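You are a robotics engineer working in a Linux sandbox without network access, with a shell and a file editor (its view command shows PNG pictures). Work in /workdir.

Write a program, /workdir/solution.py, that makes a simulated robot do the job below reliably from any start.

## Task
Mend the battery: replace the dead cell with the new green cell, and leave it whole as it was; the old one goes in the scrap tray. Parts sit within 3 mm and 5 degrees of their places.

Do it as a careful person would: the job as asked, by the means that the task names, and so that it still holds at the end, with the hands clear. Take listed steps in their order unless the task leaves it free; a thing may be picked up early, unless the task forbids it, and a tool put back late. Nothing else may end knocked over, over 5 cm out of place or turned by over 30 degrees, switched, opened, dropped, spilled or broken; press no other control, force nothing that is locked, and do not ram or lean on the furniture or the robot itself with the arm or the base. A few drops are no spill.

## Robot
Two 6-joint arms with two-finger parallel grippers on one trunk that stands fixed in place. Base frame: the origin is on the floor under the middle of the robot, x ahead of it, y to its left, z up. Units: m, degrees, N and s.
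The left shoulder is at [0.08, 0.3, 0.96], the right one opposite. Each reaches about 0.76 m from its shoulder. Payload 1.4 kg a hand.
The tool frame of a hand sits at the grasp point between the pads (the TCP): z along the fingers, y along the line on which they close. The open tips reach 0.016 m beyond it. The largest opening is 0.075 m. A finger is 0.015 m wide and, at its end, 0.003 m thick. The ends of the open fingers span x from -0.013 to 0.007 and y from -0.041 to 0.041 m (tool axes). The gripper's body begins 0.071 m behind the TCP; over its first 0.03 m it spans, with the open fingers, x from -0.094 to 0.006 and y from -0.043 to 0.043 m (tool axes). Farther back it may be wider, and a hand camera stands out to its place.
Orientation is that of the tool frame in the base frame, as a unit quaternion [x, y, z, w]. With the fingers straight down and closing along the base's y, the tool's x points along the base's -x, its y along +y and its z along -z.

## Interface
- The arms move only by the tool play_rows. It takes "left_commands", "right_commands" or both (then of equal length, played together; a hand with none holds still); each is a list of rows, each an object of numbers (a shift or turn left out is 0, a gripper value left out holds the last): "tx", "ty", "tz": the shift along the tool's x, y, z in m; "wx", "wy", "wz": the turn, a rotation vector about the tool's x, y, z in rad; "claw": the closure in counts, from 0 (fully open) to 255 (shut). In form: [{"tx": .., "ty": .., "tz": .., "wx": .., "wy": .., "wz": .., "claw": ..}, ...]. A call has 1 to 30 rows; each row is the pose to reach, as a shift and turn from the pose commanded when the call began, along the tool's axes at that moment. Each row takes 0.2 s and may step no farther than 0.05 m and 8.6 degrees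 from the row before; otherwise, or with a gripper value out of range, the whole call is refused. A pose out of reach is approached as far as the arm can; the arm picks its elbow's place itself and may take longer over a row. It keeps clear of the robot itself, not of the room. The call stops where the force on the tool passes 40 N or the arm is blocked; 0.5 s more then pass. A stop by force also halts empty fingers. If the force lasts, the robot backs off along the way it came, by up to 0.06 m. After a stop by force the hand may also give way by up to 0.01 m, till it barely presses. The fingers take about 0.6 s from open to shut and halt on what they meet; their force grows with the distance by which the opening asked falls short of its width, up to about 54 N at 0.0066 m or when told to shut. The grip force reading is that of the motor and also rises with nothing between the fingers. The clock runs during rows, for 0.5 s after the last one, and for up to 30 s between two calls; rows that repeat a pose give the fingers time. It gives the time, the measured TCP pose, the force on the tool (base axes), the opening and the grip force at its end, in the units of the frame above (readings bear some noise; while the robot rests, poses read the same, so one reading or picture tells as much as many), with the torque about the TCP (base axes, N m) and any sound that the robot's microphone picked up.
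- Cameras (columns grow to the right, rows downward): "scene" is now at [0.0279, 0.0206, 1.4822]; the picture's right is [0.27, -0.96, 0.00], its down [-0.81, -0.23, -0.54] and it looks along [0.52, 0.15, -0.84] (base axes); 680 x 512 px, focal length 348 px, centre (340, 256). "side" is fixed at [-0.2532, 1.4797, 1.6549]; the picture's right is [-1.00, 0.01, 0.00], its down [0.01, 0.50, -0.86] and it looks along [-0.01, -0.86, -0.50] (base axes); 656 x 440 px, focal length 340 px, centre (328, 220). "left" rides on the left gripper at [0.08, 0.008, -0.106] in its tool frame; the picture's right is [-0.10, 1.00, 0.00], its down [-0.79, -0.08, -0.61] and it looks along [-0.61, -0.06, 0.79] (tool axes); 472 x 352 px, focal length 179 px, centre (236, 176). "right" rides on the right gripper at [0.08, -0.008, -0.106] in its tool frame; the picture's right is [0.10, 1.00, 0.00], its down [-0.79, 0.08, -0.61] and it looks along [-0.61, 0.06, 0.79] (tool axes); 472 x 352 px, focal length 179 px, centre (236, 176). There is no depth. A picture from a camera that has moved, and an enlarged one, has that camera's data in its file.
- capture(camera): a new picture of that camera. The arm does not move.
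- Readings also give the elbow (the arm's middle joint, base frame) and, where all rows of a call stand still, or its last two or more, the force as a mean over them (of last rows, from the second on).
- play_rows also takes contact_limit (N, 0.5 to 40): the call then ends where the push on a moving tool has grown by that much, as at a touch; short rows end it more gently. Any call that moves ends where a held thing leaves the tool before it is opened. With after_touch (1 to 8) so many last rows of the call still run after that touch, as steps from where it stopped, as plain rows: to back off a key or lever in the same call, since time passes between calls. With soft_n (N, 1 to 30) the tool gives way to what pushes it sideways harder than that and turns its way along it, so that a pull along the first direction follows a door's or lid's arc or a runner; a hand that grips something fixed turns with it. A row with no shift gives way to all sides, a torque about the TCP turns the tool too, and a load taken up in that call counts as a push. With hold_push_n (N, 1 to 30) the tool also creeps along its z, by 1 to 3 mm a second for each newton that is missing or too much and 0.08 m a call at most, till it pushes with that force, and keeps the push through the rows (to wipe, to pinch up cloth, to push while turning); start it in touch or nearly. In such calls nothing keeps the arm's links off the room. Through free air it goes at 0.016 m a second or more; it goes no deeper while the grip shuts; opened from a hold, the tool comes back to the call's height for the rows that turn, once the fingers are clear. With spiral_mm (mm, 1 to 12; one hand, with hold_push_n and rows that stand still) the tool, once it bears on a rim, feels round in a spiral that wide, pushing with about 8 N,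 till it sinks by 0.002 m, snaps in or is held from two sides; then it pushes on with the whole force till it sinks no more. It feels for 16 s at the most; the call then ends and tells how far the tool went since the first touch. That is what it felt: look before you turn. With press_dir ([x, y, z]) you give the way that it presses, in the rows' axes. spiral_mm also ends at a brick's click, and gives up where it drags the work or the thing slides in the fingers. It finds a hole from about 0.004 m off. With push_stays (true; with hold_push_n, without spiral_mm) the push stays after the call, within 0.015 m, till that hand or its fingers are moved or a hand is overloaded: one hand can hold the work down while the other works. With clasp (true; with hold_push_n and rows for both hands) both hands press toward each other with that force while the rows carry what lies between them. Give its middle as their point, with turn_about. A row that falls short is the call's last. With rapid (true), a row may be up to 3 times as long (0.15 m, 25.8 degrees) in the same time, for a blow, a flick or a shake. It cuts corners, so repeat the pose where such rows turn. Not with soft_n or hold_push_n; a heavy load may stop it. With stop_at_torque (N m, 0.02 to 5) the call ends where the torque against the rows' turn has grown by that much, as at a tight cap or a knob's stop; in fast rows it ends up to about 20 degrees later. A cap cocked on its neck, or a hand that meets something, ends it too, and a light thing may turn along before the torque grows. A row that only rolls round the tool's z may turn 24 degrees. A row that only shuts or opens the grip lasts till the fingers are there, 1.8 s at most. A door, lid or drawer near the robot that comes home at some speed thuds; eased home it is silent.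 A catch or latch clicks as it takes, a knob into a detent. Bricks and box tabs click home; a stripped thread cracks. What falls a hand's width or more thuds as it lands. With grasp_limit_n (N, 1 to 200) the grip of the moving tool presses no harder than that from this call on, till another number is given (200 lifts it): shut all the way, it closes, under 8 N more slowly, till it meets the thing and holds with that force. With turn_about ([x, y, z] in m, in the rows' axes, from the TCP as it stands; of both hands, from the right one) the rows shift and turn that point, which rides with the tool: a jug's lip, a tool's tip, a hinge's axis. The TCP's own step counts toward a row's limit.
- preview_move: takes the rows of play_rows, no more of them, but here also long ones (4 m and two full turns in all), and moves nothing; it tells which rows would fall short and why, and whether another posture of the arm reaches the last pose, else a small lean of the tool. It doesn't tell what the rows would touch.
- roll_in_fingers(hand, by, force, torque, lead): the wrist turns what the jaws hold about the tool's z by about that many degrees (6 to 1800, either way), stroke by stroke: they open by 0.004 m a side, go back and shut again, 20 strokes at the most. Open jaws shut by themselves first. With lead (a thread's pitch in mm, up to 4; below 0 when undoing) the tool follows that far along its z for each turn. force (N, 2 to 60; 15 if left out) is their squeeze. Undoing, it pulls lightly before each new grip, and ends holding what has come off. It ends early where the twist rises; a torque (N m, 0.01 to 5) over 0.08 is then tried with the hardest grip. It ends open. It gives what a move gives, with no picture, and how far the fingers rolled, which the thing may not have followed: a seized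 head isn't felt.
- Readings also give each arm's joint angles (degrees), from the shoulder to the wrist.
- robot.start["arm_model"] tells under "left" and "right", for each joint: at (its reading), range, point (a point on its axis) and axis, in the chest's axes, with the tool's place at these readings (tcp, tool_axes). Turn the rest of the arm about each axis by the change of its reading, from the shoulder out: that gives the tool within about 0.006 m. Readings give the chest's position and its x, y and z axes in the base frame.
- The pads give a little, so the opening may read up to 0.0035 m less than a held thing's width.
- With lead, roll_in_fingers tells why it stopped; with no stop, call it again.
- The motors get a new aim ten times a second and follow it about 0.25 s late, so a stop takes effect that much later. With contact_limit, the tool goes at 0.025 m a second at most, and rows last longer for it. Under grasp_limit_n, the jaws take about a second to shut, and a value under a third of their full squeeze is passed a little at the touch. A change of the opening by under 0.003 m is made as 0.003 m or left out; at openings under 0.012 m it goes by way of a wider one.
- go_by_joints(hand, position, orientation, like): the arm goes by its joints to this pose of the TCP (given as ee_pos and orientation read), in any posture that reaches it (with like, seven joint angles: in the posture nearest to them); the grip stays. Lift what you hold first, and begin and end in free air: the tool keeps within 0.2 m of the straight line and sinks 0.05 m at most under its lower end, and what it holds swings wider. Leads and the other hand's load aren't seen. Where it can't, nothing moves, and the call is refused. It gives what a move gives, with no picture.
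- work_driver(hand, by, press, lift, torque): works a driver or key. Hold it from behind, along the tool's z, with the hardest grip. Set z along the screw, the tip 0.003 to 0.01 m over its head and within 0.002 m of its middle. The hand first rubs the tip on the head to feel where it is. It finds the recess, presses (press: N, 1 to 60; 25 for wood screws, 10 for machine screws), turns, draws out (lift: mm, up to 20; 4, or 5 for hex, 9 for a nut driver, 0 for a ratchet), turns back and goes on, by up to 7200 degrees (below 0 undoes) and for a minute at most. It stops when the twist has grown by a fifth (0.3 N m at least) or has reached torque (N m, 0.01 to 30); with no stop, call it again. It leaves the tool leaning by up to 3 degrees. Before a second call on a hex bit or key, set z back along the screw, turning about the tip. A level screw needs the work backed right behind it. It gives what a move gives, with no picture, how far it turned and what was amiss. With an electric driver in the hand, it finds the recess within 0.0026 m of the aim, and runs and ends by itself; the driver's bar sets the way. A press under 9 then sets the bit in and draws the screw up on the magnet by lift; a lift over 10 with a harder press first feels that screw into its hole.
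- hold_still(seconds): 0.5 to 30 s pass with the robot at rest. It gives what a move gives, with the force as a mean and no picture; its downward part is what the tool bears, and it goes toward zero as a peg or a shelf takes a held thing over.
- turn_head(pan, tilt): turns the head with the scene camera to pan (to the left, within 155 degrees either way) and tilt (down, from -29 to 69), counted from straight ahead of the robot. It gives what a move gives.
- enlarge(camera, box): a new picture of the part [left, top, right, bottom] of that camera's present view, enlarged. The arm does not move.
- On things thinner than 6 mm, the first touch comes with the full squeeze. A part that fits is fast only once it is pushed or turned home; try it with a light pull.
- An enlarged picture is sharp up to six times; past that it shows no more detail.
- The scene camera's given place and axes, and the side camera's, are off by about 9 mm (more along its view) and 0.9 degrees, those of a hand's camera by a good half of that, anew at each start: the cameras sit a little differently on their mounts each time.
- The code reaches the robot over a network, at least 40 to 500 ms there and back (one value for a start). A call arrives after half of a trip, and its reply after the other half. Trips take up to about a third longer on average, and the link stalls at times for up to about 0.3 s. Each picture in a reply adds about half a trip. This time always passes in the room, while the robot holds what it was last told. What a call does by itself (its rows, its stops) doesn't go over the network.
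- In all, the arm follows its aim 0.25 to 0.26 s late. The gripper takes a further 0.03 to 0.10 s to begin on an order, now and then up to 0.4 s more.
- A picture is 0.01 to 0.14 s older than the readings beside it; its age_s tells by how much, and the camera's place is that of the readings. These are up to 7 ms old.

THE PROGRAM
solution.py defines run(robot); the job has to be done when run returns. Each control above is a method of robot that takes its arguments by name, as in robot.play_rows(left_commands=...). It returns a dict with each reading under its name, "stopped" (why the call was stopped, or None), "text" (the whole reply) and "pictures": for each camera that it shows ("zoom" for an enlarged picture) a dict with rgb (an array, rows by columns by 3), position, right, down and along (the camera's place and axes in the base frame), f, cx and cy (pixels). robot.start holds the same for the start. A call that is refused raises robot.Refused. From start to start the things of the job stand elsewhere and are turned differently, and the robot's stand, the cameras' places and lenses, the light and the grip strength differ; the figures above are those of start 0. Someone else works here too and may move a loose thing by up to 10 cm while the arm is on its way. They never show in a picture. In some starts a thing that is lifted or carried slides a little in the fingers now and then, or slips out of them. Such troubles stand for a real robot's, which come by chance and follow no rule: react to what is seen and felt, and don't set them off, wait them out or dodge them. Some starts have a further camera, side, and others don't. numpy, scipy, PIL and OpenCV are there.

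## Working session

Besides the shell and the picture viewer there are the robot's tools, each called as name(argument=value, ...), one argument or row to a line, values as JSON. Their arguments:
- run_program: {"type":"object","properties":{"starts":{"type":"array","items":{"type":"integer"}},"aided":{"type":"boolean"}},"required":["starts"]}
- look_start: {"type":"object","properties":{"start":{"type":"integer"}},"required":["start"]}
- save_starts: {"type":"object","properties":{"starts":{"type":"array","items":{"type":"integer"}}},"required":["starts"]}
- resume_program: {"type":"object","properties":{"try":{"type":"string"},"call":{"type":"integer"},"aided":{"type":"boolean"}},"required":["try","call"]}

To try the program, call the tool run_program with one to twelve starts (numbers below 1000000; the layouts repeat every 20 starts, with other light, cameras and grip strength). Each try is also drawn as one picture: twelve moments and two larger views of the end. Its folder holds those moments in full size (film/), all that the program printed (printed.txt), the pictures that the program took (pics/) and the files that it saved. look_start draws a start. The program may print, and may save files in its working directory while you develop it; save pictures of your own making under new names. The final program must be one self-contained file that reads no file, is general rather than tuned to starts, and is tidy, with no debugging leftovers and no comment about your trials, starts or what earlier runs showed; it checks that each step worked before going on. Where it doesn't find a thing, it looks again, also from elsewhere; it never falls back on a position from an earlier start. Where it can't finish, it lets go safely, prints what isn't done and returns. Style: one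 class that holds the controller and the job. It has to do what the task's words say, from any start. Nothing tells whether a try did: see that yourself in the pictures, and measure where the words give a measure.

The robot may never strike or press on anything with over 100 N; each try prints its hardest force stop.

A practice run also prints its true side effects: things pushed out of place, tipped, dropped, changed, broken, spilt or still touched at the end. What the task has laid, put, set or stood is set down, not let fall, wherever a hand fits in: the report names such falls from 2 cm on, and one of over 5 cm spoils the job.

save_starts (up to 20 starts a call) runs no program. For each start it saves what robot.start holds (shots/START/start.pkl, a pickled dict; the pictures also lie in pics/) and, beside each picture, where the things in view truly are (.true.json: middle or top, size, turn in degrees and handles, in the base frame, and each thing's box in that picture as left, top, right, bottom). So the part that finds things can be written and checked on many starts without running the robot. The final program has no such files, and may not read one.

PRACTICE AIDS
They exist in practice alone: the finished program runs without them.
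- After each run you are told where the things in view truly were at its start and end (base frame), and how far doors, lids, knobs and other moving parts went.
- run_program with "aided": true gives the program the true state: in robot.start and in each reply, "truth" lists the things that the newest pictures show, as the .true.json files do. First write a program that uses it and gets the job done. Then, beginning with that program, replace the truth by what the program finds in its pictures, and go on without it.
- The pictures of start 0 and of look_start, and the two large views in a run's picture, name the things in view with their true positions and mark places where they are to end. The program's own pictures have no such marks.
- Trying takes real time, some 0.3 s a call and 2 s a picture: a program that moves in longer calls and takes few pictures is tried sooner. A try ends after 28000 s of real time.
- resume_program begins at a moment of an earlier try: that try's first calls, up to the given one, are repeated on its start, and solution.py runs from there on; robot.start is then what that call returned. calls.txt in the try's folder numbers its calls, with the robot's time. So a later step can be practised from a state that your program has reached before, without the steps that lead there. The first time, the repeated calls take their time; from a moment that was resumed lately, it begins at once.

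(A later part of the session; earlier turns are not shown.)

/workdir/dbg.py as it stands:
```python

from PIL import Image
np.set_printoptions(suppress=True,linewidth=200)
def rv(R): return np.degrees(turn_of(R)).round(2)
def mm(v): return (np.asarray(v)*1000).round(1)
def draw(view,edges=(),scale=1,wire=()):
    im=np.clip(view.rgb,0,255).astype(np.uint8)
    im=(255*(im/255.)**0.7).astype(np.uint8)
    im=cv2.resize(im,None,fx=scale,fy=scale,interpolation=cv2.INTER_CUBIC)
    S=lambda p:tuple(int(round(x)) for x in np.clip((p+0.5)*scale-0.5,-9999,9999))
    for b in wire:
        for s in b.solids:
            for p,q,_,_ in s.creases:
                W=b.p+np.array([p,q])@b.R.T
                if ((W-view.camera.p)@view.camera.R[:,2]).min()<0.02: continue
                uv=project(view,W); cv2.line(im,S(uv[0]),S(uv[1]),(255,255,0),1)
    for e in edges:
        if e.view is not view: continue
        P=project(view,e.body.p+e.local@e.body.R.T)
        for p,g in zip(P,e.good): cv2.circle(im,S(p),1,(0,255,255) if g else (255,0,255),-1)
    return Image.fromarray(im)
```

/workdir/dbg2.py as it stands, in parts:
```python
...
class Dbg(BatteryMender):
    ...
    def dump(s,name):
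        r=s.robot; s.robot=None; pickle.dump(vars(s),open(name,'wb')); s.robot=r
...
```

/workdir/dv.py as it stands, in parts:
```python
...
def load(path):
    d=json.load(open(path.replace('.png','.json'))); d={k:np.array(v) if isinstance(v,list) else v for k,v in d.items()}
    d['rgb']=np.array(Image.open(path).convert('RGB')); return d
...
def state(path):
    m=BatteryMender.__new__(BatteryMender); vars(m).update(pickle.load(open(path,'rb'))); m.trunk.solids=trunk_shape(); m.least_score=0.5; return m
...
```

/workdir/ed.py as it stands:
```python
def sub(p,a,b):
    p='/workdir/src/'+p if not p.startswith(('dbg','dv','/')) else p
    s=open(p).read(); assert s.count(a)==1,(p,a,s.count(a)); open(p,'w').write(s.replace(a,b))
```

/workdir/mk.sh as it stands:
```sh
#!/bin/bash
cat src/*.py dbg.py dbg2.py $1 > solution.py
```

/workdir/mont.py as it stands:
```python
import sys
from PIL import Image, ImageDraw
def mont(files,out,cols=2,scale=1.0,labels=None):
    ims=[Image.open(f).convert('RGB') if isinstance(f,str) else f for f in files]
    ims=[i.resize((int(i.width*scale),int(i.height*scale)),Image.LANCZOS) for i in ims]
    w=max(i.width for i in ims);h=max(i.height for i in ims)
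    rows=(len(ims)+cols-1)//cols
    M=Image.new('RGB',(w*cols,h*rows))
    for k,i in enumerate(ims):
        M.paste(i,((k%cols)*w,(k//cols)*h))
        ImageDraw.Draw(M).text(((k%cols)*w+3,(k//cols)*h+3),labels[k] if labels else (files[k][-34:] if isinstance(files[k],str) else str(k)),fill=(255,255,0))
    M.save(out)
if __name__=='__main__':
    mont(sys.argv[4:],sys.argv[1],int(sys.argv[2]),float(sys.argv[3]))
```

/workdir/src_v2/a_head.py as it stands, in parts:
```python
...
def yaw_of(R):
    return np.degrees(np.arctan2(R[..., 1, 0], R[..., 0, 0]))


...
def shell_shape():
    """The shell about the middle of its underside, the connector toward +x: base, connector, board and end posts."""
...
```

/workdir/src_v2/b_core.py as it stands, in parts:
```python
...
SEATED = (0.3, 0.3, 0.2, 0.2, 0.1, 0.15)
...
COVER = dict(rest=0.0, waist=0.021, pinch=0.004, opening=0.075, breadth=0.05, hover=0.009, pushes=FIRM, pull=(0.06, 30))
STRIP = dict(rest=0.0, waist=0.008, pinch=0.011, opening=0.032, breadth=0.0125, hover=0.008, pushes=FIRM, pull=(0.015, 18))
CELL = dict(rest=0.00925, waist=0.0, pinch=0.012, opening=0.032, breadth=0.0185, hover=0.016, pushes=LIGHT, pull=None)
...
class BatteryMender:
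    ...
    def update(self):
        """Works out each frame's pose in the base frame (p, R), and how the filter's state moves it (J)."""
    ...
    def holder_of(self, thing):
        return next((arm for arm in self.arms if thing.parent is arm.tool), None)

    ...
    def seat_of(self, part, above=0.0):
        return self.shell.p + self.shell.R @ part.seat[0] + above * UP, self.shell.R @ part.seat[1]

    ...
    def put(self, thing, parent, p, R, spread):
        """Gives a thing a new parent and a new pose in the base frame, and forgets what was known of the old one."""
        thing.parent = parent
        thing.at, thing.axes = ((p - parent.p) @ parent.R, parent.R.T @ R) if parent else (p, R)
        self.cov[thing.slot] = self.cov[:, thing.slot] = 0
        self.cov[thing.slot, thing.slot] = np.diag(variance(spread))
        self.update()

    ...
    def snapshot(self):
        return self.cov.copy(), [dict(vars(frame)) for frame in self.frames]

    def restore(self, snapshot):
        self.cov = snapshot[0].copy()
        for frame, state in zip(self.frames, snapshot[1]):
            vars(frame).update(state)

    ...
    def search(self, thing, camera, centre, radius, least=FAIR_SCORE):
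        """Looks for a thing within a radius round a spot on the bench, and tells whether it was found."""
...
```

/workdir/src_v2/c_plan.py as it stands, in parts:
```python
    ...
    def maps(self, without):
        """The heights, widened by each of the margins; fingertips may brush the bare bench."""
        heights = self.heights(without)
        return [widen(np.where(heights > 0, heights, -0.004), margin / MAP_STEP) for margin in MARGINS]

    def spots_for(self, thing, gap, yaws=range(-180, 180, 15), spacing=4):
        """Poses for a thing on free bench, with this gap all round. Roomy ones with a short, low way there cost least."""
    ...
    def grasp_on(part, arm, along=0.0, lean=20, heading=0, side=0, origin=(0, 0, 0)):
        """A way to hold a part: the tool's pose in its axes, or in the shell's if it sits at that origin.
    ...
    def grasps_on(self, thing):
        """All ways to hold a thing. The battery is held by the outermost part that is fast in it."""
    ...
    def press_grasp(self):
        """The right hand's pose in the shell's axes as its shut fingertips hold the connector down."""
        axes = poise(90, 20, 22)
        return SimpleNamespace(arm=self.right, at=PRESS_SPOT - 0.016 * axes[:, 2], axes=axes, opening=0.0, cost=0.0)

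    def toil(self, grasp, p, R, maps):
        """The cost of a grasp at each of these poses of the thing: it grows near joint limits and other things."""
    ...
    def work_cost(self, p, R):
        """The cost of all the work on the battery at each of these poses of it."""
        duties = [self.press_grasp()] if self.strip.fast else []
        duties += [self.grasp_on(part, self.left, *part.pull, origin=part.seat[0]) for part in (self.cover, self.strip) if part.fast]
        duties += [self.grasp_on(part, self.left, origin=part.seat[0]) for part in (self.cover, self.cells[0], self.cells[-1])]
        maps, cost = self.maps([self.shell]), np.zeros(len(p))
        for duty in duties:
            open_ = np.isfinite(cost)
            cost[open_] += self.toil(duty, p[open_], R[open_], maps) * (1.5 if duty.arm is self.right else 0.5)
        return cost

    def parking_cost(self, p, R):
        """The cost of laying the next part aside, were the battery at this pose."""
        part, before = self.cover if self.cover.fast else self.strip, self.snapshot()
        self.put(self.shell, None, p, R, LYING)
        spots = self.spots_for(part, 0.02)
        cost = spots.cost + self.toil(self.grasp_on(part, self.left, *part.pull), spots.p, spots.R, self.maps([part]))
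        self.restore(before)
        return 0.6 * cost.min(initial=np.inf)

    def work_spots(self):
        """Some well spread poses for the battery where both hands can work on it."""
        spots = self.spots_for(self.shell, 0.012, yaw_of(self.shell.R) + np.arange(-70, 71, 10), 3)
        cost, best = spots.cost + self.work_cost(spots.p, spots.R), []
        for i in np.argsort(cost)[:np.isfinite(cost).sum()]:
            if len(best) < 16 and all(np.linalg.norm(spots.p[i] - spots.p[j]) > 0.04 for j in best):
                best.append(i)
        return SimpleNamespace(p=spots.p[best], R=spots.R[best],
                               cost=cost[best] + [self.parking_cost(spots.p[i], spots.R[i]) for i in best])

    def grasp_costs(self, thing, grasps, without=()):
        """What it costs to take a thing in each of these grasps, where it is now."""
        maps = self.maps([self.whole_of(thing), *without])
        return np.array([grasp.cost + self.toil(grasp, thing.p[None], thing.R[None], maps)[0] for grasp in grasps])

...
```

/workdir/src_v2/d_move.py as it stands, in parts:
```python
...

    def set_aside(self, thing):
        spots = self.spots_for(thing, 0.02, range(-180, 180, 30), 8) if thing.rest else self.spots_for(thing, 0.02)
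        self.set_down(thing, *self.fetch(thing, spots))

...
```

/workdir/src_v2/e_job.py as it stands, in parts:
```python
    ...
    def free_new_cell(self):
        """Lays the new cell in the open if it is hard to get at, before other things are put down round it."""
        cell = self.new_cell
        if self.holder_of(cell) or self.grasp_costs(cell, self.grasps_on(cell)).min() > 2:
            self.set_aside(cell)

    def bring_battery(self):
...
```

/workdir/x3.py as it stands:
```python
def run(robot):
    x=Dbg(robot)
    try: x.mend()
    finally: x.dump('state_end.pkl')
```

View /workdir/tmp_m.png

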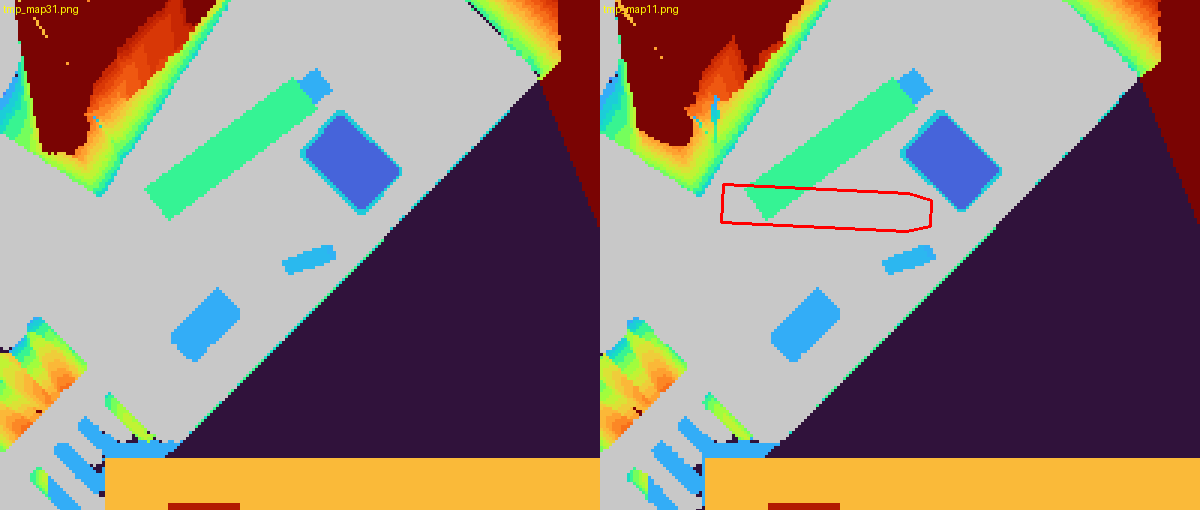

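View /workdir/runs/025_start31/film.png

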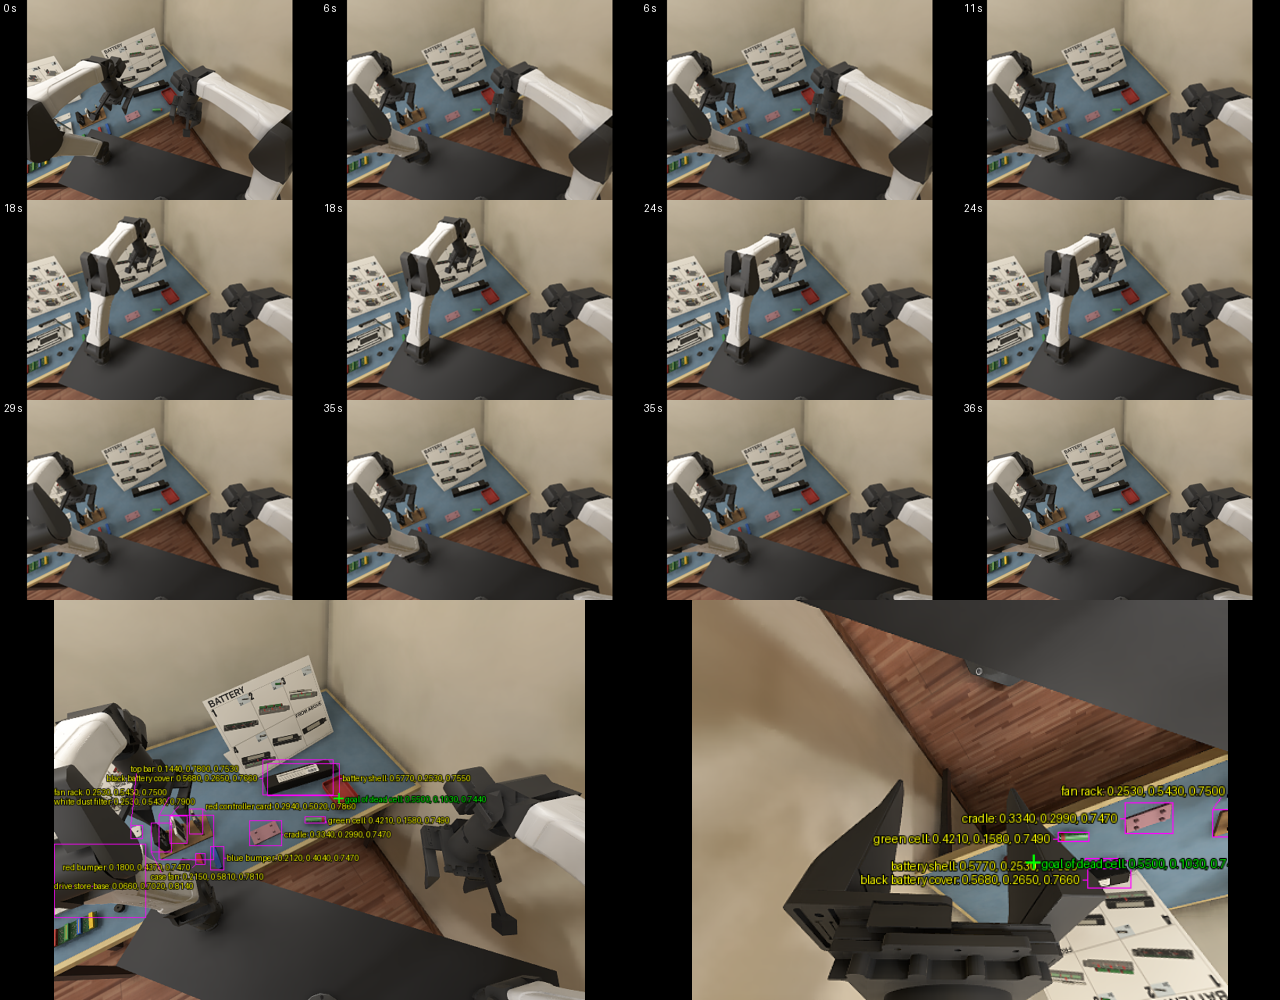

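```bash
cd /workdir && cat > t32.py <<'E'
from dv import *
import sys,re,os
latest={}
for f in sorted(glob.glob('runs/*/state.pkl')):
    s=int(re.search(r'start(\d+)',f).group(1))
    try:
        m=state(f); m.bench; m.left.grasp
        latest[s%20]=f
    except Exception as e: pass
pickle.dump(latest,open('latest.pkl','wb'))
for L in sorted(latest):
    m=state(latest[L])
    m.shell.solids=shell_shape()
    for part,H in ((m.cover,COVER),(m.strip,STRIP),(m.new_cell,CELL)): vars(part).update(H)
    out=[]
    for seen in (True,False):
        m.new_cell.seen=seen
        for gap in (0.012,0.005):
            spots = m.spots_for(m.shell, gap, yaw_of(m.shell.R) + np.arange(-70,71,10), 3)
            c=spots.cost+m.work_cost(spots.p, spots.R)
            out.append(f'{np.isfinite(c).sum():4d} {c.min():5.1f}')
    print(L,latest[L],mm(m.shell.p)[:2],round(yaw_of(m.shell.R)),'here %.1f'%m.work_cost(m.shell.p[None],m.shell.R[None])[0],' | '.join(out),flush=True)
E
python3 t32.py
```

```text
0 runs/022_start0/state.pkl [483.8 248. ] -25 here inf  283   1.1 |  331   1.1 |  333   1.1 |  398   1.1
1 runs/021_start1/state.pkl [493.4 212.5] -81 here 0.0  355   0.2 |  456   0.0 |  690   0.2 |  828   0.0
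2 runs/025_start22/state.pkl [472.  211.7] -16 here inf  174   1.9 |  235   1.7 |  177   1.9 |  242   1.7
3 runs/025_start23/state.pkl [427.2  49.8] -60 here 0.0  410   1.3 |  548   0.8 |  934   0.6 | 1069   0.5
4 runs/022_start4/state.pkl [501.3 288.5] -27 here inf    3   4.7 |   12   3.5 |   78   1.5 |  107   1.5
5 runs/025_start25/state.pkl [483.4 236.7] -51 here inf  112   0.9 |  157   0.9 |  112   0.9 |  157   0.9
6 runs/025_start26/state.pkl [431.8 247.1] -21 here inf  596   0.9 |  678   0.9 |  739   0.9 |  849   0.9
7 runs/025_start27/state.pkl [523.2 193.9] -56 here inf  170   1.9 |  276   1.7 |  548   0.7 |  683   0.7
8 runs/025_start28/state.pkl [570.9 305.2] -40 here inf   68   2.0 |   97   1.9 |  150   1.8 |  195   1.8
9 runs/021_start9/state.pkl [456.4 270.1] -58 here inf  214   0.5 |  271   0.5 |  372   0.5 |  451   0.5
10 runs/022_start10/state.pkl [497.1 273.1] -35 here inf  119   2.0 |  182   1.6 |  383   1.1 |  451   1.1
11 runs/025_start31/state.pkl [579.5 264.2] -53 here inf    0   inf |    9   4.4 |   38   2.5 |   60   2.3
12 runs/022_start12/state.pkl [441.4 175.3] -29 here inf  109   1.4 |  184   1.4 |  310   0.7 |  425   0.7
13 runs/025_start33/state.pkl [526.8 167.6] -30 here inf   65   2.7 |  107   2.2 |  181   2.7 |  239   2.2
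14 runs/022_start34/state.pkl [383. 323.] -32 here inf  489   0.9 |  617   0.9 |  489   0.9 |  617   0.9
15 runs/021_start15/state.pkl [484.4 262.9] -61 here inf  172   0.9 |  252   0.9 |  413   0.6 |  504   0.6
16 runs/025_start36/state.pkl [463.6 175.4] -65 here 1.3  686   0.1 |  807   0.1 |  766   0.1 |  890   0.1
17 runs/021_start17/state.pkl [568.8 272.7] -76 here inf  104   1.1 |  148   1.0 |  148   1.1 |  196   1.0
18 runs/022_start18/state.pkl [509.1 230.3] -54 here inf  300   0.7 |  375   0.7 |  499   0.7 |  585   0.7
19 runs/025_start39/state.pkl [460.2 277.4] -39 here inf  255   1.2 |  320   1.2 |  255   1.2 |  320   1.2
```

```bash
cd /workdir && cat > e1.py <<'E'
from ed import sub
sub('c_plan.py',"spots = self.spots_for(self.shell, 0.012, yaw_of","spots = self.spots_for(self.shell, 0.007, yaw_of")
sub('d_move.py','''    def set_aside(self, thing):
        spots = self.spots_for(thing, 0.02, range(-180, 180, 30), 8) if thing.rest else self.spots_for(thing, 0.02)
''','''    def set_aside(self, thing, reserved=()):
        """Lays a thing on free bench, if it can be away from the poses that are reserved for the battery."""
        spots = self.spots_for(thing, 0.02, range(-180, 180, 30), 8) if thing.rest else self.spots_for(thing, 0.02)
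        for p, R in reserved:
            spots.cost += 10 * (np.abs((spots.p - p) @ R)[:, :2] < (0.22, 0.09)).all(1)
''')
sub('e_job.py','''        """Lays the new cell in the open if it is hard to get at, before other things are put down round it."""
        cell = self.new_cell
        if self.holder_of(cell) or self.grasp_costs(cell, self.grasps_on(cell)).min() > 2:
            self.set_aside(cell)
''','''        """Lays the new cell in the open if it is hard to get at, or takes up the room that the battery needs."""
        cell, before = self.new_cell, self.snapshot()
        self.put(cell, self.shell, *self.seat_of(cell), SEATED)
        wanted = self.work_spots()
        self.restore(before)
        if (self.holder_of(cell) or self.grasp_costs(cell, self.grasps_on(cell)).min() > 2
                or self.work_spots().cost.min(initial=np.inf) > wanted.cost.min(initial=np.inf) + 3):
            self.set_aside(cell, [(wanted.p[i], wanted.R[i]) for i in np.argsort(wanted.cost)[:1]])
''')
E
python3 e1.py; cat > t33.py <<'E'
from dv import *
latest=pickle.load(open('latest.pkl','rb'))
for L in sorted(latest):
    m=state(latest[L])
    m.shell.solids=shell_shape()
    for part,H in ((m.cover,COVER),(m.strip,STRIP),(m.new_cell,CELL)): vars(part).update(H)
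    cell,before=m.new_cell,m.snapshot(); t0=time.process_time()
    m.put(cell, m.shell, *m.seat_of(cell), SEATED); w=m.work_spots(); m.restore(before)
    s=m.work_spots()
    print(L,'%.1f %.1f'%(w.cost.min(initial=np.inf),s.cost.min(initial=np.inf)),'cell grasp %.1f'%m.grasp_costs(cell,m.grasps_on(cell)).min(),'%.1fs'%(time.process_time()-t0),flush=True)
E
python3 t33.py
```

```text
0 2.0 2.0 cell grasp 1.0 12.2s
1 1.4 1.4 cell grasp 0.0 18.0s
2 3.0 3.0 cell grasp 0.0 9.3s
3 1.2 2.1 cell grasp 0.0 15.5s
4 2.3 5.3 cell grasp 0.0 5.0s
5 4.9 4.9 cell grasp 1.0 2.8s
6 1.6 1.6 cell grasp 1.2 16.4s
7 2.1 3.2 cell grasp 1.0 11.0s
8 3.2 3.6 cell grasp 0.0 9.2s
9 2.0 2.0 cell grasp 0.4 7.3s
10 2.0 2.9 cell grasp 0.0 13.3s
11 6.3 9.6 cell grasp 0.0 2.4s
12 2.0 3.4 cell grasp 0.0 6.3s
13 3.6 3.8 cell grasp 0.0 7.9s
14 1.5 1.5 cell grasp 4.9 19.6s
15 2.1 3.0 cell grasp 0.0 14.9s
16 1.5 1.5 cell grasp 2.2 14.8s
17 1.9 2.8 cell grasp 0.0 4.6s
18 1.5 2.0 cell grasp 1.0 10.4s
19 2.1 2.1 cell grasp 2.0 5.5s
```

```bash
cd /workdir && cat > t34.py <<'E'
from dv import *
import cProfile,pstats
latest=pickle.load(open('latest.pkl','rb'))
m=state(latest[14])
for part,H in ((m.cover,COVER),(m.strip,STRIP),(m.new_cell,CELL)): vars(part).update(H)
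cProfile.run('m.work_spots()','prof')
pstats.Stats('prof').sort_stats('cumtime').print_stats(14)
E
python3 t34.py | cut -c1-130 | tail -22
```

```text
         502478 function calls (491206 primitive calls) in 9.571 seconds

   Ordered by: cumulative time
   List reduced from 244 to 14 due to restriction <14>

   ncalls  tottime  percall  cumtime  percall filename:lineno(function)
        1    0.000    0.000    9.571    9.571 {built-in method builtins.exec}
        1    0.000    0.000    9.571    9.571 <string>:1(<module>)
        1    0.001    0.001    9.571    9.571 <string>:1032(work_spots)
       16    0.001    0.000    8.866    0.554 <string>:1023(parking_cost)
       22    0.031    0.001    7.615    0.346 <string>:999(toil)
       22    0.011    0.001    6.299    0.286 <string>:1116(angles_for)
       22    1.362    0.062    6.288    0.286 <string>:462(inverse)
      533    1.565    0.003    2.313    0.004 <string>:450(forward)
       17    0.144    0.008    1.698    0.100 <string>:931(spots_for)
      501    0.757    0.002    1.144    0.002 <string>:38(turn_of)
      119    0.533    0.004    1.133    0.010 <string>:940(under)
       22    0.689    0.031    1.038    0.047 <string>:431(headroom)
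     1391    0.543    0.000    0.812    0.001 <string>:377(map_index)
```

```bash
cd /workdir && cat > e1.py <<'E'
from ed import sub
sub('c_plan.py','''        cost = spots.cost + self.toil(self.grasp_on(part, self.left, *part.pull), spots.p, spots.R, self.maps([part]))
''','''        some, grasp = np.argsort(spots.cost)[::1 + len(spots.p) // 600], self.grasp_on(part, self.left, *part.pull)
        cost = spots.cost[some] + self.toil(grasp, spots.p[some], spots.R[some], self.maps([part]))
''')
sub('c_plan.py','''        duties = [self.press_grasp()] if self.strip.fast else []
''','''        duties = [self.press_grasp()]
''')
E
python3 e1.py; python3 t33.py
```

```text
0 2.0 2.0 cell grasp 1.0 8.1s
1 1.4 1.5 cell grasp 0.0 9.3s
2 3.0 3.0 cell grasp 0.0 5.9s
3 1.2 2.1 cell grasp 0.0 9.2s
4 2.3 5.8 cell grasp 0.0 3.5s
5 4.9 4.9 cell grasp 1.0 2.7s
6 1.6 1.6 cell grasp 1.2 9.3s
7 2.1 3.2 cell grasp 1.0 7.1s
8 3.2 3.6 cell grasp 0.0 4.4s
9 2.0 2.0 cell grasp 0.4 5.7s
10 2.0 2.9 cell grasp 0.0 7.4s
11 6.3 10.6 cell grasp 0.0 2.4s
12 2.0 3.4 cell grasp 0.0 5.0s
13 3.6 3.8 cell grasp 0.0 5.2s
14 1.5 1.5 cell grasp 4.9 8.6s
15 2.1 3.4 cell grasp 0.0 7.1s
16 1.5 1.5 cell grasp 2.2 7.8s
17 1.9 2.8 cell grasp 0.0 3.2s
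18 1.5 2.1 cell grasp 1.0 7.8s
19 2.1 2.1 cell grasp 2.0 4.7s
```

```bash
cd /workdir && ./mk.sh x3.py && python3 -c "import ast;ast.parse(open('solution.py').read())" && du -sh runs && df -h . | tail -1
```

```text
5.4G	runs
/dev/vda        252G  7.0G   75G   9% /
```

run_program(
  starts=[51,44,48,54,57,41,49,55],
)

```text
start 51: the program ran to its end; ended at 406 s after 301 calls; force stops 0; side effects: none; picture: runs/026_start51/film.png
truly, at the start (base frame, m): battery shell middle [0.577, 0.253, 0.755], turned -53.0 degrees; green cell middle [0.421, 0.158, 0.749], turned -71.0 degrees; black battery cover middle [0.568, 0.265, 0.766], turned -53.0 degrees; scrap tray top [0.55, 0.103, 0.744], turned 46.0 degrees; cradle middle [0.334, 0.299, 0.747], turned -45.0 degrees; blue bumper middle [0.212, 0.404, 0.747], turned -45.0 degrees; red controller card middle [0.294, 0.502, 0.786], turned -45.0 degrees; red bumper middle [0.18, 0.437, 0.747], turned -45.0 degrees; yellow bumper middle [0.147, 0.47, 0.747], turned -45.0 degrees; white dust filter middle [0.253, 0.543, 0.79], turned -45.0 degrees; scrap tray middle [0.55, 0.103, 0.752], turned 46.0 degrees; fan rack middle [0.253, 0.543, 0.75], turned -45.0 degrees; green bumper middle [0.115, 0.502, 0.747], turned -45.0 degrees; case fan middle [0.215, 0.581, 0.781], turned -45.0 degrees
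truly, at the end (base frame, m): battery shell middle [0.58, 0.248, 0.755], turned -53.0 degrees; green cell middle [0.567, 0.256, 0.757], turned -53.0 degrees; black battery cover middle [0.571, 0.26, 0.766], turned -53.0 degrees; dead cell middle [0.551, 0.104, 0.753], turned 16.0 degrees; scrap tray top [0.55, 0.103, 0.744], turned 46.0 degrees; red controller card middle [0.294, 0.502, 0.786], turned -45.0 degrees; white dust filter middle [0.253, 0.543, 0.79], turned -45.0 degrees; blue bumper middle [0.212, 0.404, 0.747], turned -45.0 degrees; red bumper middle [0.18, 0.437, 0.747], turned -45.0 degrees; yellow bumper middle [0.147, 0.47, 0.747], turned -45.0 degrees; case fan middle [0.215, 0.581, 0.781], turned -45.0 degrees; green bumper middle [0.115, 0.502, 0.747], turned -45.0 degrees; fan rack middle [0.253, 0.543, 0.75], turned -45.0 degrees; cradle middle [0.334, 0.299, 0.747], turned -45.0 degrees; drive store base middle [0.066, 0.702, 0.814], turned -45.0 degrees; top bar middle [0.144, 0.78, 0.753], turned -45.0 degrees
The battery is mended, and the dead cell is in the scrap tray.

start 44: the program ran to its end; ended at 365 s after 329 calls; force stops 0; side effects: none; picture: runs/026_start44/film.png
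truly, at the start (base frame, m): battery shell middle [0.509, 0.28, 0.755], turned -26.0 degrees; green cell middle [0.42, 0.152, 0.749], turned -10.0 degrees; black battery cover middle [0.496, 0.287, 0.766], turned -26.0 degrees; scrap tray top [0.499, 0.03, 0.744], turned 108.0 degrees; red controller card middle [0.294, 0.431, 0.786], turned -45.0 degrees; blue bumper middle [0.212, 0.334, 0.747], turned -45.0 degrees; cradle middle [0.334, 0.228, 0.747], turned -45.0 degrees; white dust filter middle [0.253, 0.472, 0.79], turned -45.0 degrees; scrap tray middle [0.499, 0.03, 0.752], turned 108.0 degrees; red bumper middle [0.18, 0.366, 0.747], turned -45.0 degrees; fan rack middle [0.253, 0.472, 0.75], turned -45.0 degrees; case fan middle [0.215, 0.511, 0.781], turned -45.0 degrees; yellow bumper middle [0.147, 0.399, 0.747], turned -45.0 degrees; green bumper middle [0.115, 0.431, 0.747], turned -45.0 degrees
truly, at the end (base frame, m): battery shell middle [0.504, 0.272, 0.755], turned -95.0 degrees; green cell middle [0.507, 0.358, 0.757], turned -95.0 degrees; green cell middle [0.501, 0.288, 0.757], turned -95.0 degrees; green cell middle [0.494, 0.218, 0.757], turned -95.0 degrees; white clamp strip middle [0.501, 0.288, 0.773], turned -95.0 degrees; black battery cover middle [0.448, 0.413, 0.758], turned -91.0 degrees; dead cell middle [0.499, 0.029, 0.753], turned -71.0 degrees; scrap tray top [0.498, 0.029, 0.744], turned 108.0 degrees; red controller card middle [0.294, 0.431, 0.786], turned -45.0 degrees; white dust filter middle [0.253, 0.472, 0.79], turned -45.0 degrees; case fan middle [0.215, 0.511, 0.781], turned -45.0 degrees; fan rack middle [0.253, 0.472, 0.75], turned -45.0 degrees; red bumper middle [0.18, 0.366, 0.747], turned -45.0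 degrees; yellow bumper middle [0.147, 0.399, 0.747], turned -45.0 degrees; blue bumper middle [0.212, 0.334, 0.747], turned -45.0 degrees; green bumper middle [0.115, 0.431, 0.747], turned -45.0 degrees
Trouble: the cover is not where it should be
Trouble: the clamp strip does not sit in its place
Trouble: the clamp strip does not sit in its place
Trouble: the clamp strip does not sit in its place
Trouble: the clamp strip does not sit in its place
Trouble: the clamp strip does not sit in its place
Trouble: the clamp strip does not sit in its place
Trouble: the clamp strip does not sit in its place
Not done: fitting the clamp strip; fitting the cover; putting the battery back in its place; the last check

start 48: the program ran to its end; ended at 376 s after 284 calls; force stops 0; side effects: none; picture: runs/026_start48/film.png
truly, at the start (base frame, m): battery shell middle [0.579, 0.296, 0.755], turned -39.0 degrees; green cell middle [0.437, 0.161, 0.749], turned -140.0 degrees; black battery cover middle [0.568, 0.306, 0.766], turned -39.0 degrees; scrap tray top [0.633, 0.06, 0.744], turned -95.0 degrees; cradle middle [0.37, 0.264, 0.747], turned -45.0 degrees; red controller card middle [0.33, 0.467, 0.786], turned -45.0 degrees; blue bumper middle [0.247, 0.369, 0.747], turned -45.0 degrees; red bumper middle [0.215, 0.402, 0.747], turned -45.0 degrees; white dust filter middle [0.289, 0.508, 0.79], turned -45.0 degrees; fan rack middle [0.289, 0.508, 0.75], turned -45.0 degrees; yellow bumper middle [0.182, 0.434, 0.747], turned -45.0 degrees; case fan middle [0.25, 0.546, 0.781], turned -45.0 degrees; green bumper middle [0.15, 0.467, 0.747], turned -45.0 degrees; black knurled nut middle [0.088, 0.511, 0.748], turned -45.0 degrees; scrap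 tray middle [0.633, 0.06, 0.752], turned -95.0 degrees
truly, at the end (base frame, m): battery shell middle [0.578, 0.301, 0.755], turned -39.0 degrees; black battery cover middle [0.566, 0.311, 0.766], turned -39.0 degrees; dead cell middle [0.633, 0.076, 0.753], turned -48.0 degrees; scrap tray top [0.633, 0.06, 0.744], turned -95.0 degrees; white dust filter middle [0.289, 0.508, 0.79], turned -45.0 degrees; red controller card middle [0.33, 0.467, 0.786], turned -45.0 degrees; case fan middle [0.25, 0.546, 0.781], turned -45.0 degrees; yellow bumper middle [0.182, 0.434, 0.747], turned -45.0 degrees; red bumper middle [0.215, 0.402, 0.747], turned -45.0 degrees; green bumper middle [0.15, 0.467, 0.747], turned -45.0 degrees; blue bumper middle [0.247, 0.369, 0.747], turned -45.0 degrees; fan rack middle [0.289, 0.508, 0.75], turned -45.0 degrees; cradle middle [0.37, 0.264, 0.747], turned -45.0 degrees; drive store base middle [0.101, 0.667, 0.814], turned -45.0 degrees; top bar middle [0.179, 0.745, 0.753], turned -45.0 degrees
The battery is mended, and the dead cell is in the scrap tray.

start 54: the program ran to its end; ended at 219 s after 332 calls; force stops 0; side effects: none; picture: runs/026_start54/film.png
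truly, at the start (base frame, m): battery shell middle [0.39, 0.313, 0.755], turned -32.0 degrees; green cell middle [0.202, 0.307, 0.749], turned -138.0 degrees; black battery cover middle [0.378, 0.321, 0.766], turned -32.0 degrees; scrap tray top [0.538, 0.153, 0.744], turned -133.0 degrees; red controller card middle [0.224, 0.431, 0.786], turned -45.0 degrees; white dust filter middle [0.182, 0.472, 0.79], turned -45.0 degrees; blue bumper middle [0.141, 0.334, 0.747], turned -45.0 degrees; case fan middle [0.144, 0.511, 0.781], turned -45.0 degrees; cradle middle [0.264, 0.228, 0.747], turned -45.0 degrees; fan rack middle [0.182, 0.472, 0.75], turned -45.0 degrees; red bumper middle [0.109, 0.366, 0.747], turned -45.0 degrees; yellow bumper middle [0.076, 0.399, 0.747], turned -45.0 degrees; green bumper middle [0.044, 0.431, 0.747], turned -45.0 degrees; scrap tray middle [0.538, 0.153, 0.752], turned -133.0 degrees
truly, at the end (base frame, m): battery shell middle [0.39, 0.313, 0.755], turned -32.0 degrees; black battery cover middle [0.378, 0.321, 0.766], turned -32.0 degrees; scrap tray top [0.538, 0.153, 0.744], turned -133.0 degrees; red controller card middle [0.224, 0.431, 0.786], turned -45.0 degrees; white dust filter middle [0.182, 0.472, 0.79], turned -45.0 degrees; case fan middle [0.144, 0.511, 0.781], turned -45.0 degrees; fan rack middle [0.182, 0.472, 0.75], turned -45.0 degrees; red bumper middle [0.109, 0.366, 0.747], turned -45.0 degrees; yellow bumper middle [0.076, 0.399, 0.747], turned -45.0 degrees; green bumper middle [0.044, 0.431, 0.747], turned -45.0 degrees; cradle middle [0.264, 0.228, 0.747], turned -45.0 degrees; drive store base middle [-0.005, 0.631, 0.814], turned -45.0 degrees; top bar middle [0.073, 0.709, 0.753], turned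 -45.0 degrees; leaflet middle [0.21, 0.846, 0.873], turned -45.0 degrees
Trouble: the new cell is not where it should be
Trouble: the new cell cannot be found
Trouble: the new cell cannot be found
Trouble: the new cell cannot be found
Trouble: the new cell cannot be found
Trouble: the new cell cannot be found
Trouble: the new cell cannot be found
Not done: getting at the new cell; taking the cover off; taking the clamp strip off; putting the dead cell in the scrap tray; putting the new cell in; fitting the clamp strip; fitting the cover; putting the battery back in its place; the last check

start 57: the program ran to its end; ended at 414 s after 293 calls; force stops 0; side effects: none; picture: runs/026_start57/film.png
truly, at the start (base frame, m): battery shell middle [0.564, 0.261, 0.755], turned -77.0 degrees; green cell middle [0.423, 0.409, 0.749], turned -110.0 degrees; black battery cover middle [0.56, 0.275, 0.766], turned -77.0 degrees; scrap tray top [0.628, -0.001, 0.744], turned -45.0 degrees; red controller card middle [0.294, 0.502, 0.786], turned -45.0 degrees; cradle middle [0.334, 0.299, 0.747], turned -45.0 degrees; blue bumper middle [0.212, 0.404, 0.747], turned -45.0 degrees; white dust filter middle [0.253, 0.543, 0.79], turned -45.0 degrees; red bumper middle [0.18, 0.437, 0.747], turned -45.0 degrees; fan rack middle [0.253, 0.543, 0.75], turned -45.0 degrees; case fan middle [0.215, 0.581, 0.781], turned -45.0 degrees; yellow bumper middle [0.147, 0.47, 0.747], turned -45.0 degrees; green bumper middle [0.115, 0.502, 0.747], turned -45.0 degrees; black knurled nut middle [0.053, 0.547, 0.748], turned -45.0 degrees; leaflet middle [0.664, 0.475, 0.873], turned -44.0 degrees; scrap tray middle [0.628, -0.001, 0.752], turned -45.0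 degrees
truly, at the end (base frame, m): battery shell middle [0.565, 0.258, 0.755], turned -76.0 degrees; green cell middle [0.557, 0.271, 0.757], turned -76.0 degrees; black battery cover middle [0.561, 0.273, 0.766], turned -76.0 degrees; dead cell middle [0.633, -0.004, 0.753], turned -15.0 degrees; scrap tray top [0.628, -0.001, 0.744], turned -45.0 degrees; red controller card middle [0.294, 0.502, 0.786], turned -45.0 degrees; white dust filter middle [0.253, 0.543, 0.79], turned -45.0 degrees; red bumper middle [0.18, 0.437, 0.747], turned -45.0 degrees; blue bumper middle [0.212, 0.404, 0.747], turned -45.0 degrees; yellow bumper middle [0.147, 0.47, 0.747], turned -45.0 degrees; case fan middle [0.215, 0.581, 0.781], turned -45.0 degrees; fan rack middle [0.253, 0.543, 0.75], turned -45.0 degrees; green bumper middle [0.115, 0.502, 0.747], turned -45.0 degrees; cradle middle [0.334, 0.299, 0.747], turned -45.0 degrees; drive store base middle [0.066, 0.702, 0.814], turned -45.0 degrees; top bar middle [0.144, 0.78, 0.753], turned -45.0 degrees
The battery is mended, and the dead cell is in the scrap tray.

start 41: the program ran to its end; ended at 360 s after 243 calls; force stops 0; side effects: none; picture: runs/026_start41/film.png
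truly, at the start (base frame, m): battery shell middle [0.494, 0.2, 0.755], turned -82.0 degrees; green cell middle [0.403, 0.065, 0.749], turned 177.0 degrees; black battery cover middle [0.492, 0.215, 0.766], turned -82.0 degrees; scrap tray top [0.588, -0.014, 0.744], turned -19.0 degrees; cradle middle [0.299, 0.193, 0.747], turned -45.0 degrees; red controller card middle [0.259, 0.396, 0.786], turned -45.0 degrees; blue bumper middle [0.177, 0.298, 0.747], turned -45.0 degrees; white dust filter middle [0.218, 0.437, 0.79], turned -45.0 degrees; fan rack middle [0.218, 0.437, 0.75], turned -45.0 degrees; case fan middle [0.18, 0.475, 0.781], turned -45.0 degrees; green bumper middle [0.079, 0.396, 0.747], turned -45.0 degrees; scrap tray middle [0.588, -0.014, 0.752], turned -19.0 degrees
truly, at the end (base frame, m): battery shell middle [0.498, 0.213, 0.755], turned -80.0 degrees; green cell middle [0.491, 0.227, 0.757], turned -80.0 degrees; black battery cover middle [0.496, 0.228, 0.766], turned -80.0 degrees; dead cell middle [0.595, -0.017, 0.753], turned -35.0 degrees; scrap tray top [0.588, -0.014, 0.744], turned -19.0 degrees; white dust filter middle [0.218, 0.437, 0.79], turned -45.0 degrees; red controller card middle [0.259, 0.396, 0.786], turned -45.0 degrees; case fan middle [0.18, 0.475, 0.781], turned -45.0 degrees; fan rack middle [0.218, 0.437, 0.75], turned -45.0 degrees; green bumper middle [0.079, 0.396, 0.747], turned -45.0 degrees; blue bumper middle [0.177, 0.298, 0.747], turned -45.0 degrees; drive store base middle [0.03, 0.596, 0.814], turned -45.0 degrees; top bar middle [0.108, 0.674, 0.753], turned -45.0 degrees; cradle middle [0.299, 0.193, 0.747], turned -45.0 degrees; leaflet middle [0.245, 0.811, 0.873], turned -45.0 degrees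; scrap tray middle [0.588, -0.014, 0.752], turned -19.0 degrees
The battery is mended, and the dead cell is in the scrap tray.

start 49: the program ran to its end; ended at 380 s after 309 calls; force stops 0; side effects: none; picture: runs/026_start49/film.png
truly, at the start (base frame, m): battery shell middle [0.457, 0.257, 0.755], turned -58.0 degrees; green cell middle [0.489, 0.016, 0.749], turned -131.0 degrees; black battery cover middle [0.449, 0.269, 0.766], turned -58.0 degrees; scrap tray top [0.627, 0.095, 0.744], turned 169.0 degrees; cradle middle [0.334, 0.228, 0.747], turned -45.0 degrees; blue bumper middle [0.212, 0.334, 0.747], turned -45.0 degrees; red controller card middle [0.294, 0.431, 0.786], turned -45.0 degrees; red bumper middle [0.18, 0.366, 0.747], turned -45.0 degrees; white dust filter middle [0.253, 0.472, 0.79], turned -45.0 degrees; yellow bumper middle [0.147, 0.399, 0.747], turned -45.0 degrees; fan rack middle [0.253, 0.472, 0.75], turned -45.0 degrees; case fan middle [0.215, 0.511, 0.781], turned -45.0 degrees; green bumper middle [0.115, 0.431, 0.747], turned -45.0 degrees; scrap tray middle [0.627, 0.095, 0.752], turned 169.0 degrees
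truly, at the end (base frame, m): battery shell middle [0.458, 0.254, 0.755], turned -58.0 degrees; green cell middle [0.445, 0.263, 0.757], turned -58.0 degrees; black battery cover middle [0.45, 0.267, 0.766], turned -58.0 degrees; dead cell middle [0.635, 0.092, 0.753], turned -11.0 degrees; scrap tray top [0.627, 0.095, 0.744], turned 169.0 degrees; red controller card middle [0.294, 0.431, 0.786], turned -45.0 degrees; white dust filter middle [0.253, 0.472, 0.79], turned -45.0 degrees; case fan middle [0.215, 0.511, 0.781], turned -45.0 degrees; fan rack middle [0.253, 0.472, 0.75], turned -45.0 degrees; red bumper middle [0.18, 0.366, 0.747], turned -45.0 degrees; yellow bumper middle [0.147, 0.399, 0.747], turned -45.0 degrees; blue bumper middle [0.212, 0.334, 0.747], turned -45.0 degrees; green bumper middle [0.115, 0.431, 0.747], turned -45.0 degrees; cradle middle [0.334, 0.228, 0.747], turned -45.0 degrees; drive store base middle [0.066, 0.631, 0.814], turned -45.0 degrees; top bar middle [0.144, 0.709, 0.753], turned -45.0 degrees
The battery is mended, and the dead cell is in the scrap tray.

start 55: the program ran to its end; ended at 374 s after 305 calls; force stops 0; side effects: none; picture: runs/026_start55/film.png
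truly, at the start (base frame, m): battery shell middle [0.497, 0.247, 0.755], turned -62.0 degrees; green cell middle [0.407, 0.146, 0.749], turned -172.0 degrees; black battery cover middle [0.49, 0.26, 0.766], turned -62.0 degrees; scrap tray top [0.628, -0.072, 0.744], turned -45.0 degrees; red controller card middle [0.294, 0.431, 0.786], turned -45.0 degrees; cradle middle [0.334, 0.228, 0.747], turned -45.0 degrees; white dust filter middle [0.253, 0.472, 0.79], turned -45.0 degrees; blue bumper middle [0.212, 0.334, 0.747], turned -45.0 degrees; fan rack middle [0.253, 0.472, 0.75], turned -45.0 degrees; red bumper middle [0.18, 0.366, 0.747], turned -45.0 degrees; case fan middle [0.215, 0.511, 0.781], turned -45.0 degrees; yellow bumper middle [0.147, 0.399, 0.747], turned -45.0 degrees; green bumper middle [0.115, 0.431, 0.747], turned -45.0 degrees; black knurled nut middle [0.053, 0.476, 0.748], turned -45.0 degrees; scrap tray middle [0.628, -0.072, 0.752], turned -45.0 degrees
truly, at the end (base frame, m): battery shell middle [0.505, 0.249, 0.755], turned -61.0 degrees; green cell middle [0.494, 0.259, 0.757], turned -61.0 degrees; black battery cover middle [0.498, 0.262, 0.766], turned -61.0 degrees; dead cell middle [0.621, -0.064, 0.753], turned -46.0 degrees; scrap tray top [0.628, -0.072, 0.744], turned -45.0 degrees; white dust filter middle [0.253, 0.472, 0.79], turned -45.0 degrees; red controller card middle [0.294, 0.431, 0.786], turned -45.0 degrees; case fan middle [0.215, 0.511, 0.781], turned -45.0 degrees; fan rack middle [0.253, 0.472, 0.75], turned -45.0 degrees; yellow bumper middle [0.147, 0.399, 0.747], turned -45.0 degrees; red bumper middle [0.18, 0.366, 0.747], turned -45.0 degrees; green bumper middle [0.115, 0.431, 0.747],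 turned -45.0 degrees; blue bumper middle [0.212, 0.334, 0.747], turned -45.0 degrees; black knurled nut middle [0.053, 0.476, 0.748], turned -45.0 degrees; drive store base middle [0.066, 0.631, 0.814], turned -45.0 degrees; cradle middle [0.334, 0.228, 0.747], turned -45.0 degrees
The battery is mended, and the dead cell is in the scrap tray.
```

```bash
cd /workdir && grep -v " play " runs/026_start54/log.txt | cut -c1-190 | head -60; echo; grep -n "play" runs/026_start54/log.txt | sed -n 1,30p | cut -c1-150
```

```text
[1 0.0] survey
[7 7.2] find battery
[9 7.2]   fit1 r12 battery:0.83(276/307,58/83)
[10 7.2]   fit2 r12 battery:0.72(249/301,41/73)
[16 14.2]   fit3 r12 battery:0.94(97/101,21/22)
[16 14.2]   fit4 r25 battery:0.95(99/101,21/22)
[16 14.2]   fit5 r12 battery:0.96(100/101,21/22)
[16 14.2]   fit6 r25 battery:0.96(100/101,21/22)
[19 14.2]   fit7 r4 battery:0.95(326/346,92/92)
[19 14.2]   fit8 r12 battery:0.96(328/346,92/92)
[19 14.2] find scrap tray
[24 21.9]   fit9 r12 scrap tray:0.80(84/106,44/44)
[24 21.9] find new cell
[26 21.9]   fit10 r12 new cell:0.96(46/46,12/12)
[27 21.9]   fit11 r12 new cell:0.33(39/73,0/24)
[28 21.9]   fit12 r12 new cell:0.42(17/53,7/38)
[31 21.9] == step done True
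[31 21.9]    state [('battery', [385.8, 321.6, 740.0], -32.8), ('new cell', [209.9, 309.9, 748.8], -138.3), ('scrap tray', [544.8, 153.8, 740.0], 46.5)]
[31 21.9] set_aside new cell
[31 21.9] plan new cell left lean 14 flip  -> [430.  450.  749.2] -120 tilt 0 True 3.9s
[31 21.9] clasp new cell
[37 38.5]   fit13 r4 new cell:0.97(100/101,53/53)
[37 38.5]   fit14 r12 new cell:0.97(102/103,53/53)
[41 40.1]   fit15 r4 new cell:0.08(0/78,0/32)
[41 40.1]   fit16 r12 new cell:0.08(0/78,0/32)
[41 40.1]    MISSING ['new cell']
[41 40.1] FAIL in clasp the new cell is not where it should be
[41 40.1] FAIL in set_aside the new cell is not where it should be
[41 40.1] RECOVER
[42 42.2] find new cell
[44 42.2]   fit17 r12 new cell:0.09(0/71,0/26)
[45 42.2]   fit18 r12 new cell:0.08(0/83,0/45)
[46 42.2]   fit19 r12 new cell:0.07(0/94,0/45)
[47 42.2]   fit20 r12 new cell:0.04(0/163,0/87)
[51 42.2]   fit21 r12 new cell:0.06(0/117,0/68)
[53 42.2]   fit22 r12 new cell:0.05(0/122,0/75)
[55 42.2]   fit23 r12 new cell:0.08(0/78,0/35)
[57 42.2]   fit24 r12 new cell:0.10(0/62,0/40)
[61 49.5]   fit25 r12 new cell:0.08(0/83,0/43)
[62 49.5]   fit26 r12 new cell:0.06(0/114,0/64)
[63 49.5]   fit27 r12 new cell:0.05(0/138,0/81)
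[64 49.5]   fit28 r12 new cell:0.25(4/35,0/23)
[69 55.9]   fit29 r12 new cell:0.06(5/179,0/119)
[71 55.9]   fit30 r12 new cell:0.06(0/111,0/65)
[73 55.9]   fit31 r12 new cell:0.19(17/83,0/41)
[75 55.9]   fit32 r12 new cell:0.08(5/134,0/58)
[77 55.9]   fit33 r12 new cell:0.06(0/101,0/39)
[78 55.9]   fit34 r12 new cell:0.06(0/110,0/61)
[79 55.9]   fit35 r12 new cell:0.08(0/84,0/22)
[80 55.9]   fit36 r12 new cell:0.25(4/35,0/23)
[85 62.6]   fit37 r12 new cell:0.11(2/73,0/45)
[87 62.6]   fit38 r12 new cell:0.06(0/112,0/40)
[89 62.6]   fit39 r12 new cell:0.11(4/112,0/90)
[91 62.6]   fit40 r12 new cell:0.07(0/90,0/41)
[93 62.6]   fit41 r12 new cell:0.10(0/63,0/23)
[94 62.6]   fit42 r12 new cell:0.08(0/83,0/43)
[95 62.6]   fit43 r12 new cell:0.07(0/96,0/46)
[96 62.6]   fit44 r12 new cell:0.06(0/114,0/64)
[101 68.1]   fit45 r12 new cell:0.08(0/86,0/26)
[103 68.1]   fit46 r12 new cell:0.12(0/53,0/15)

2:[2 1.4]        play left 3 [] p [241.6 399.3 992.8] F [1.0, 1.3, 1.0] w 0.0749
3:[3 2.6]        play left 3 [] p [221.9 438.7 970.9] F [0.3, 0.3, 0.4] w 0.0749
4:[4 3.5]        play right 1 [] p [273.7   8.1 973.9] F [-2.0, -1.3, -0.9] w 0.0749
5:[5 5.0]        play right 4 [] p [256.  -87.5 972.8] F [-0.8, -0.3, 0.7] w 0.0749
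6:[6 6.4]        play right 4 [] p [ 241.2 -179.8  974.1] F [1.1, 0.3, 0.8] w 0.0749
7:[7 7.2]        play right 1 [] p [ 238.7 -181.   960.7] F [1.1, 0.2, 0.7] w 0.0749
11:[11 9.4]        play left 1 [] p [221.8 439.5 972.6] F [-0.4, -0.3, -1.7] w 0.0749
12:[12 11.1]        play left 5 [] p [268.3 377.1 975. ] F [-1.5, 0.3, -0.1] w 0.0749
13:[13 12.5]        play left 4 [] p [318.  313.7 973.5] F [-1.1, 0.2, 0.3] w 0.0749
14:[14 14.2]        play left 5 [] p [319.  315.2 871.4] F [-0.7, -0.1, 1.1] w 0.0749
22:[20 17.6]        play left 4 [] p [325.8 319.1 969.7] F [0.5, -0.9, -1.0] w 0.0749
23:[21 19.2]        play left 5 [] p [205.  308.2 971.6] F [0.9, 0.5, 0.5] w 0.0749
24:[22 21.9]        play left 10 [] p [214.3 440.2 970. ] F [-1.0, -1.1, -0.4] w 0.0749
35:[32 34.3]        play left 2 [] p [215.6 441.  970.3] F [-0.8, -0.1, -0.7] w 0.0323
36:[33 37.3]        play left 11 [] p [211.1 313.5 885.7] F [0.4, 0.7, 0.1] w 0.0323
37:[34 38.5]        play left 3 [] p [213.4 313.3 819.8] F [-0.9, -0.8, 0.5] w 0.0323
40:[38 40.1]        play left 2 [] p [211.4 306.5 783.7] F [0.2, 0.5, 0.7] w 0.0323
47:[42 42.2]        play left 4 [] p [210.6 305.1 821.7] F [0.9, 0.6, -1.7] w 0.0323
57:[58 46.6]        play left 3 [] p [211.3 304.5 884.8] F [0.2, -0.5, -0.5] w 0.0323
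58:[59 49.5]        play left 11 [] p [219.4 439.1 971.4] F [-1.1, -1.0, -0.5] w 0.0323
63:[65 55.9]        play left 21 [] p [298.3 201.  946.9] F [-1.3, -0.3, -0.6] w 0.0323
72:[81 62.6]        play left 13 [] p [299.3 299.5 950.7] F [-0.4, -0.4, -0.2] w 0.0323
81:[97 68.1]        play left 8 [] p [302.7  99.2 951.4] F [-1.3, 1.5, -1.4] w 0.0323
101:[128 77.9]        play left 14 [] p [214.9 443.6 971.9] F [-1.8, -0.5, -1.1] w 0.0323
106:[134 84.3]        play left 21 [] p [297.7 196.2 950.3] F [0.1, 0.3, -0.1] w 0.0323
115:[150 91.2]        play left 13 [] p [301.9 298.7 950.8] F [-1.5, -0.2, -0.2] w 0.0323
124:[166 96.8]        play left 8 [] p [299.2  99.  951. ] F [-0.7, 0.2, 0.0] w 0.0323
144:[197 106.5]        play left 14 [] p [219.2 441.7 969.7] F [-0.3, -0.5, -2.0] w 0.0323
149:[203 113.1]        play left 21 [] p [295.4 200.2 950.8] F [-1.2, 0.5, -0.5] w 0.0323
158:[219 119.7]        play left 13 [] p [303.3 298.6 951.4] F [-0.5, 0.1, -0.1] w 0.0323
```

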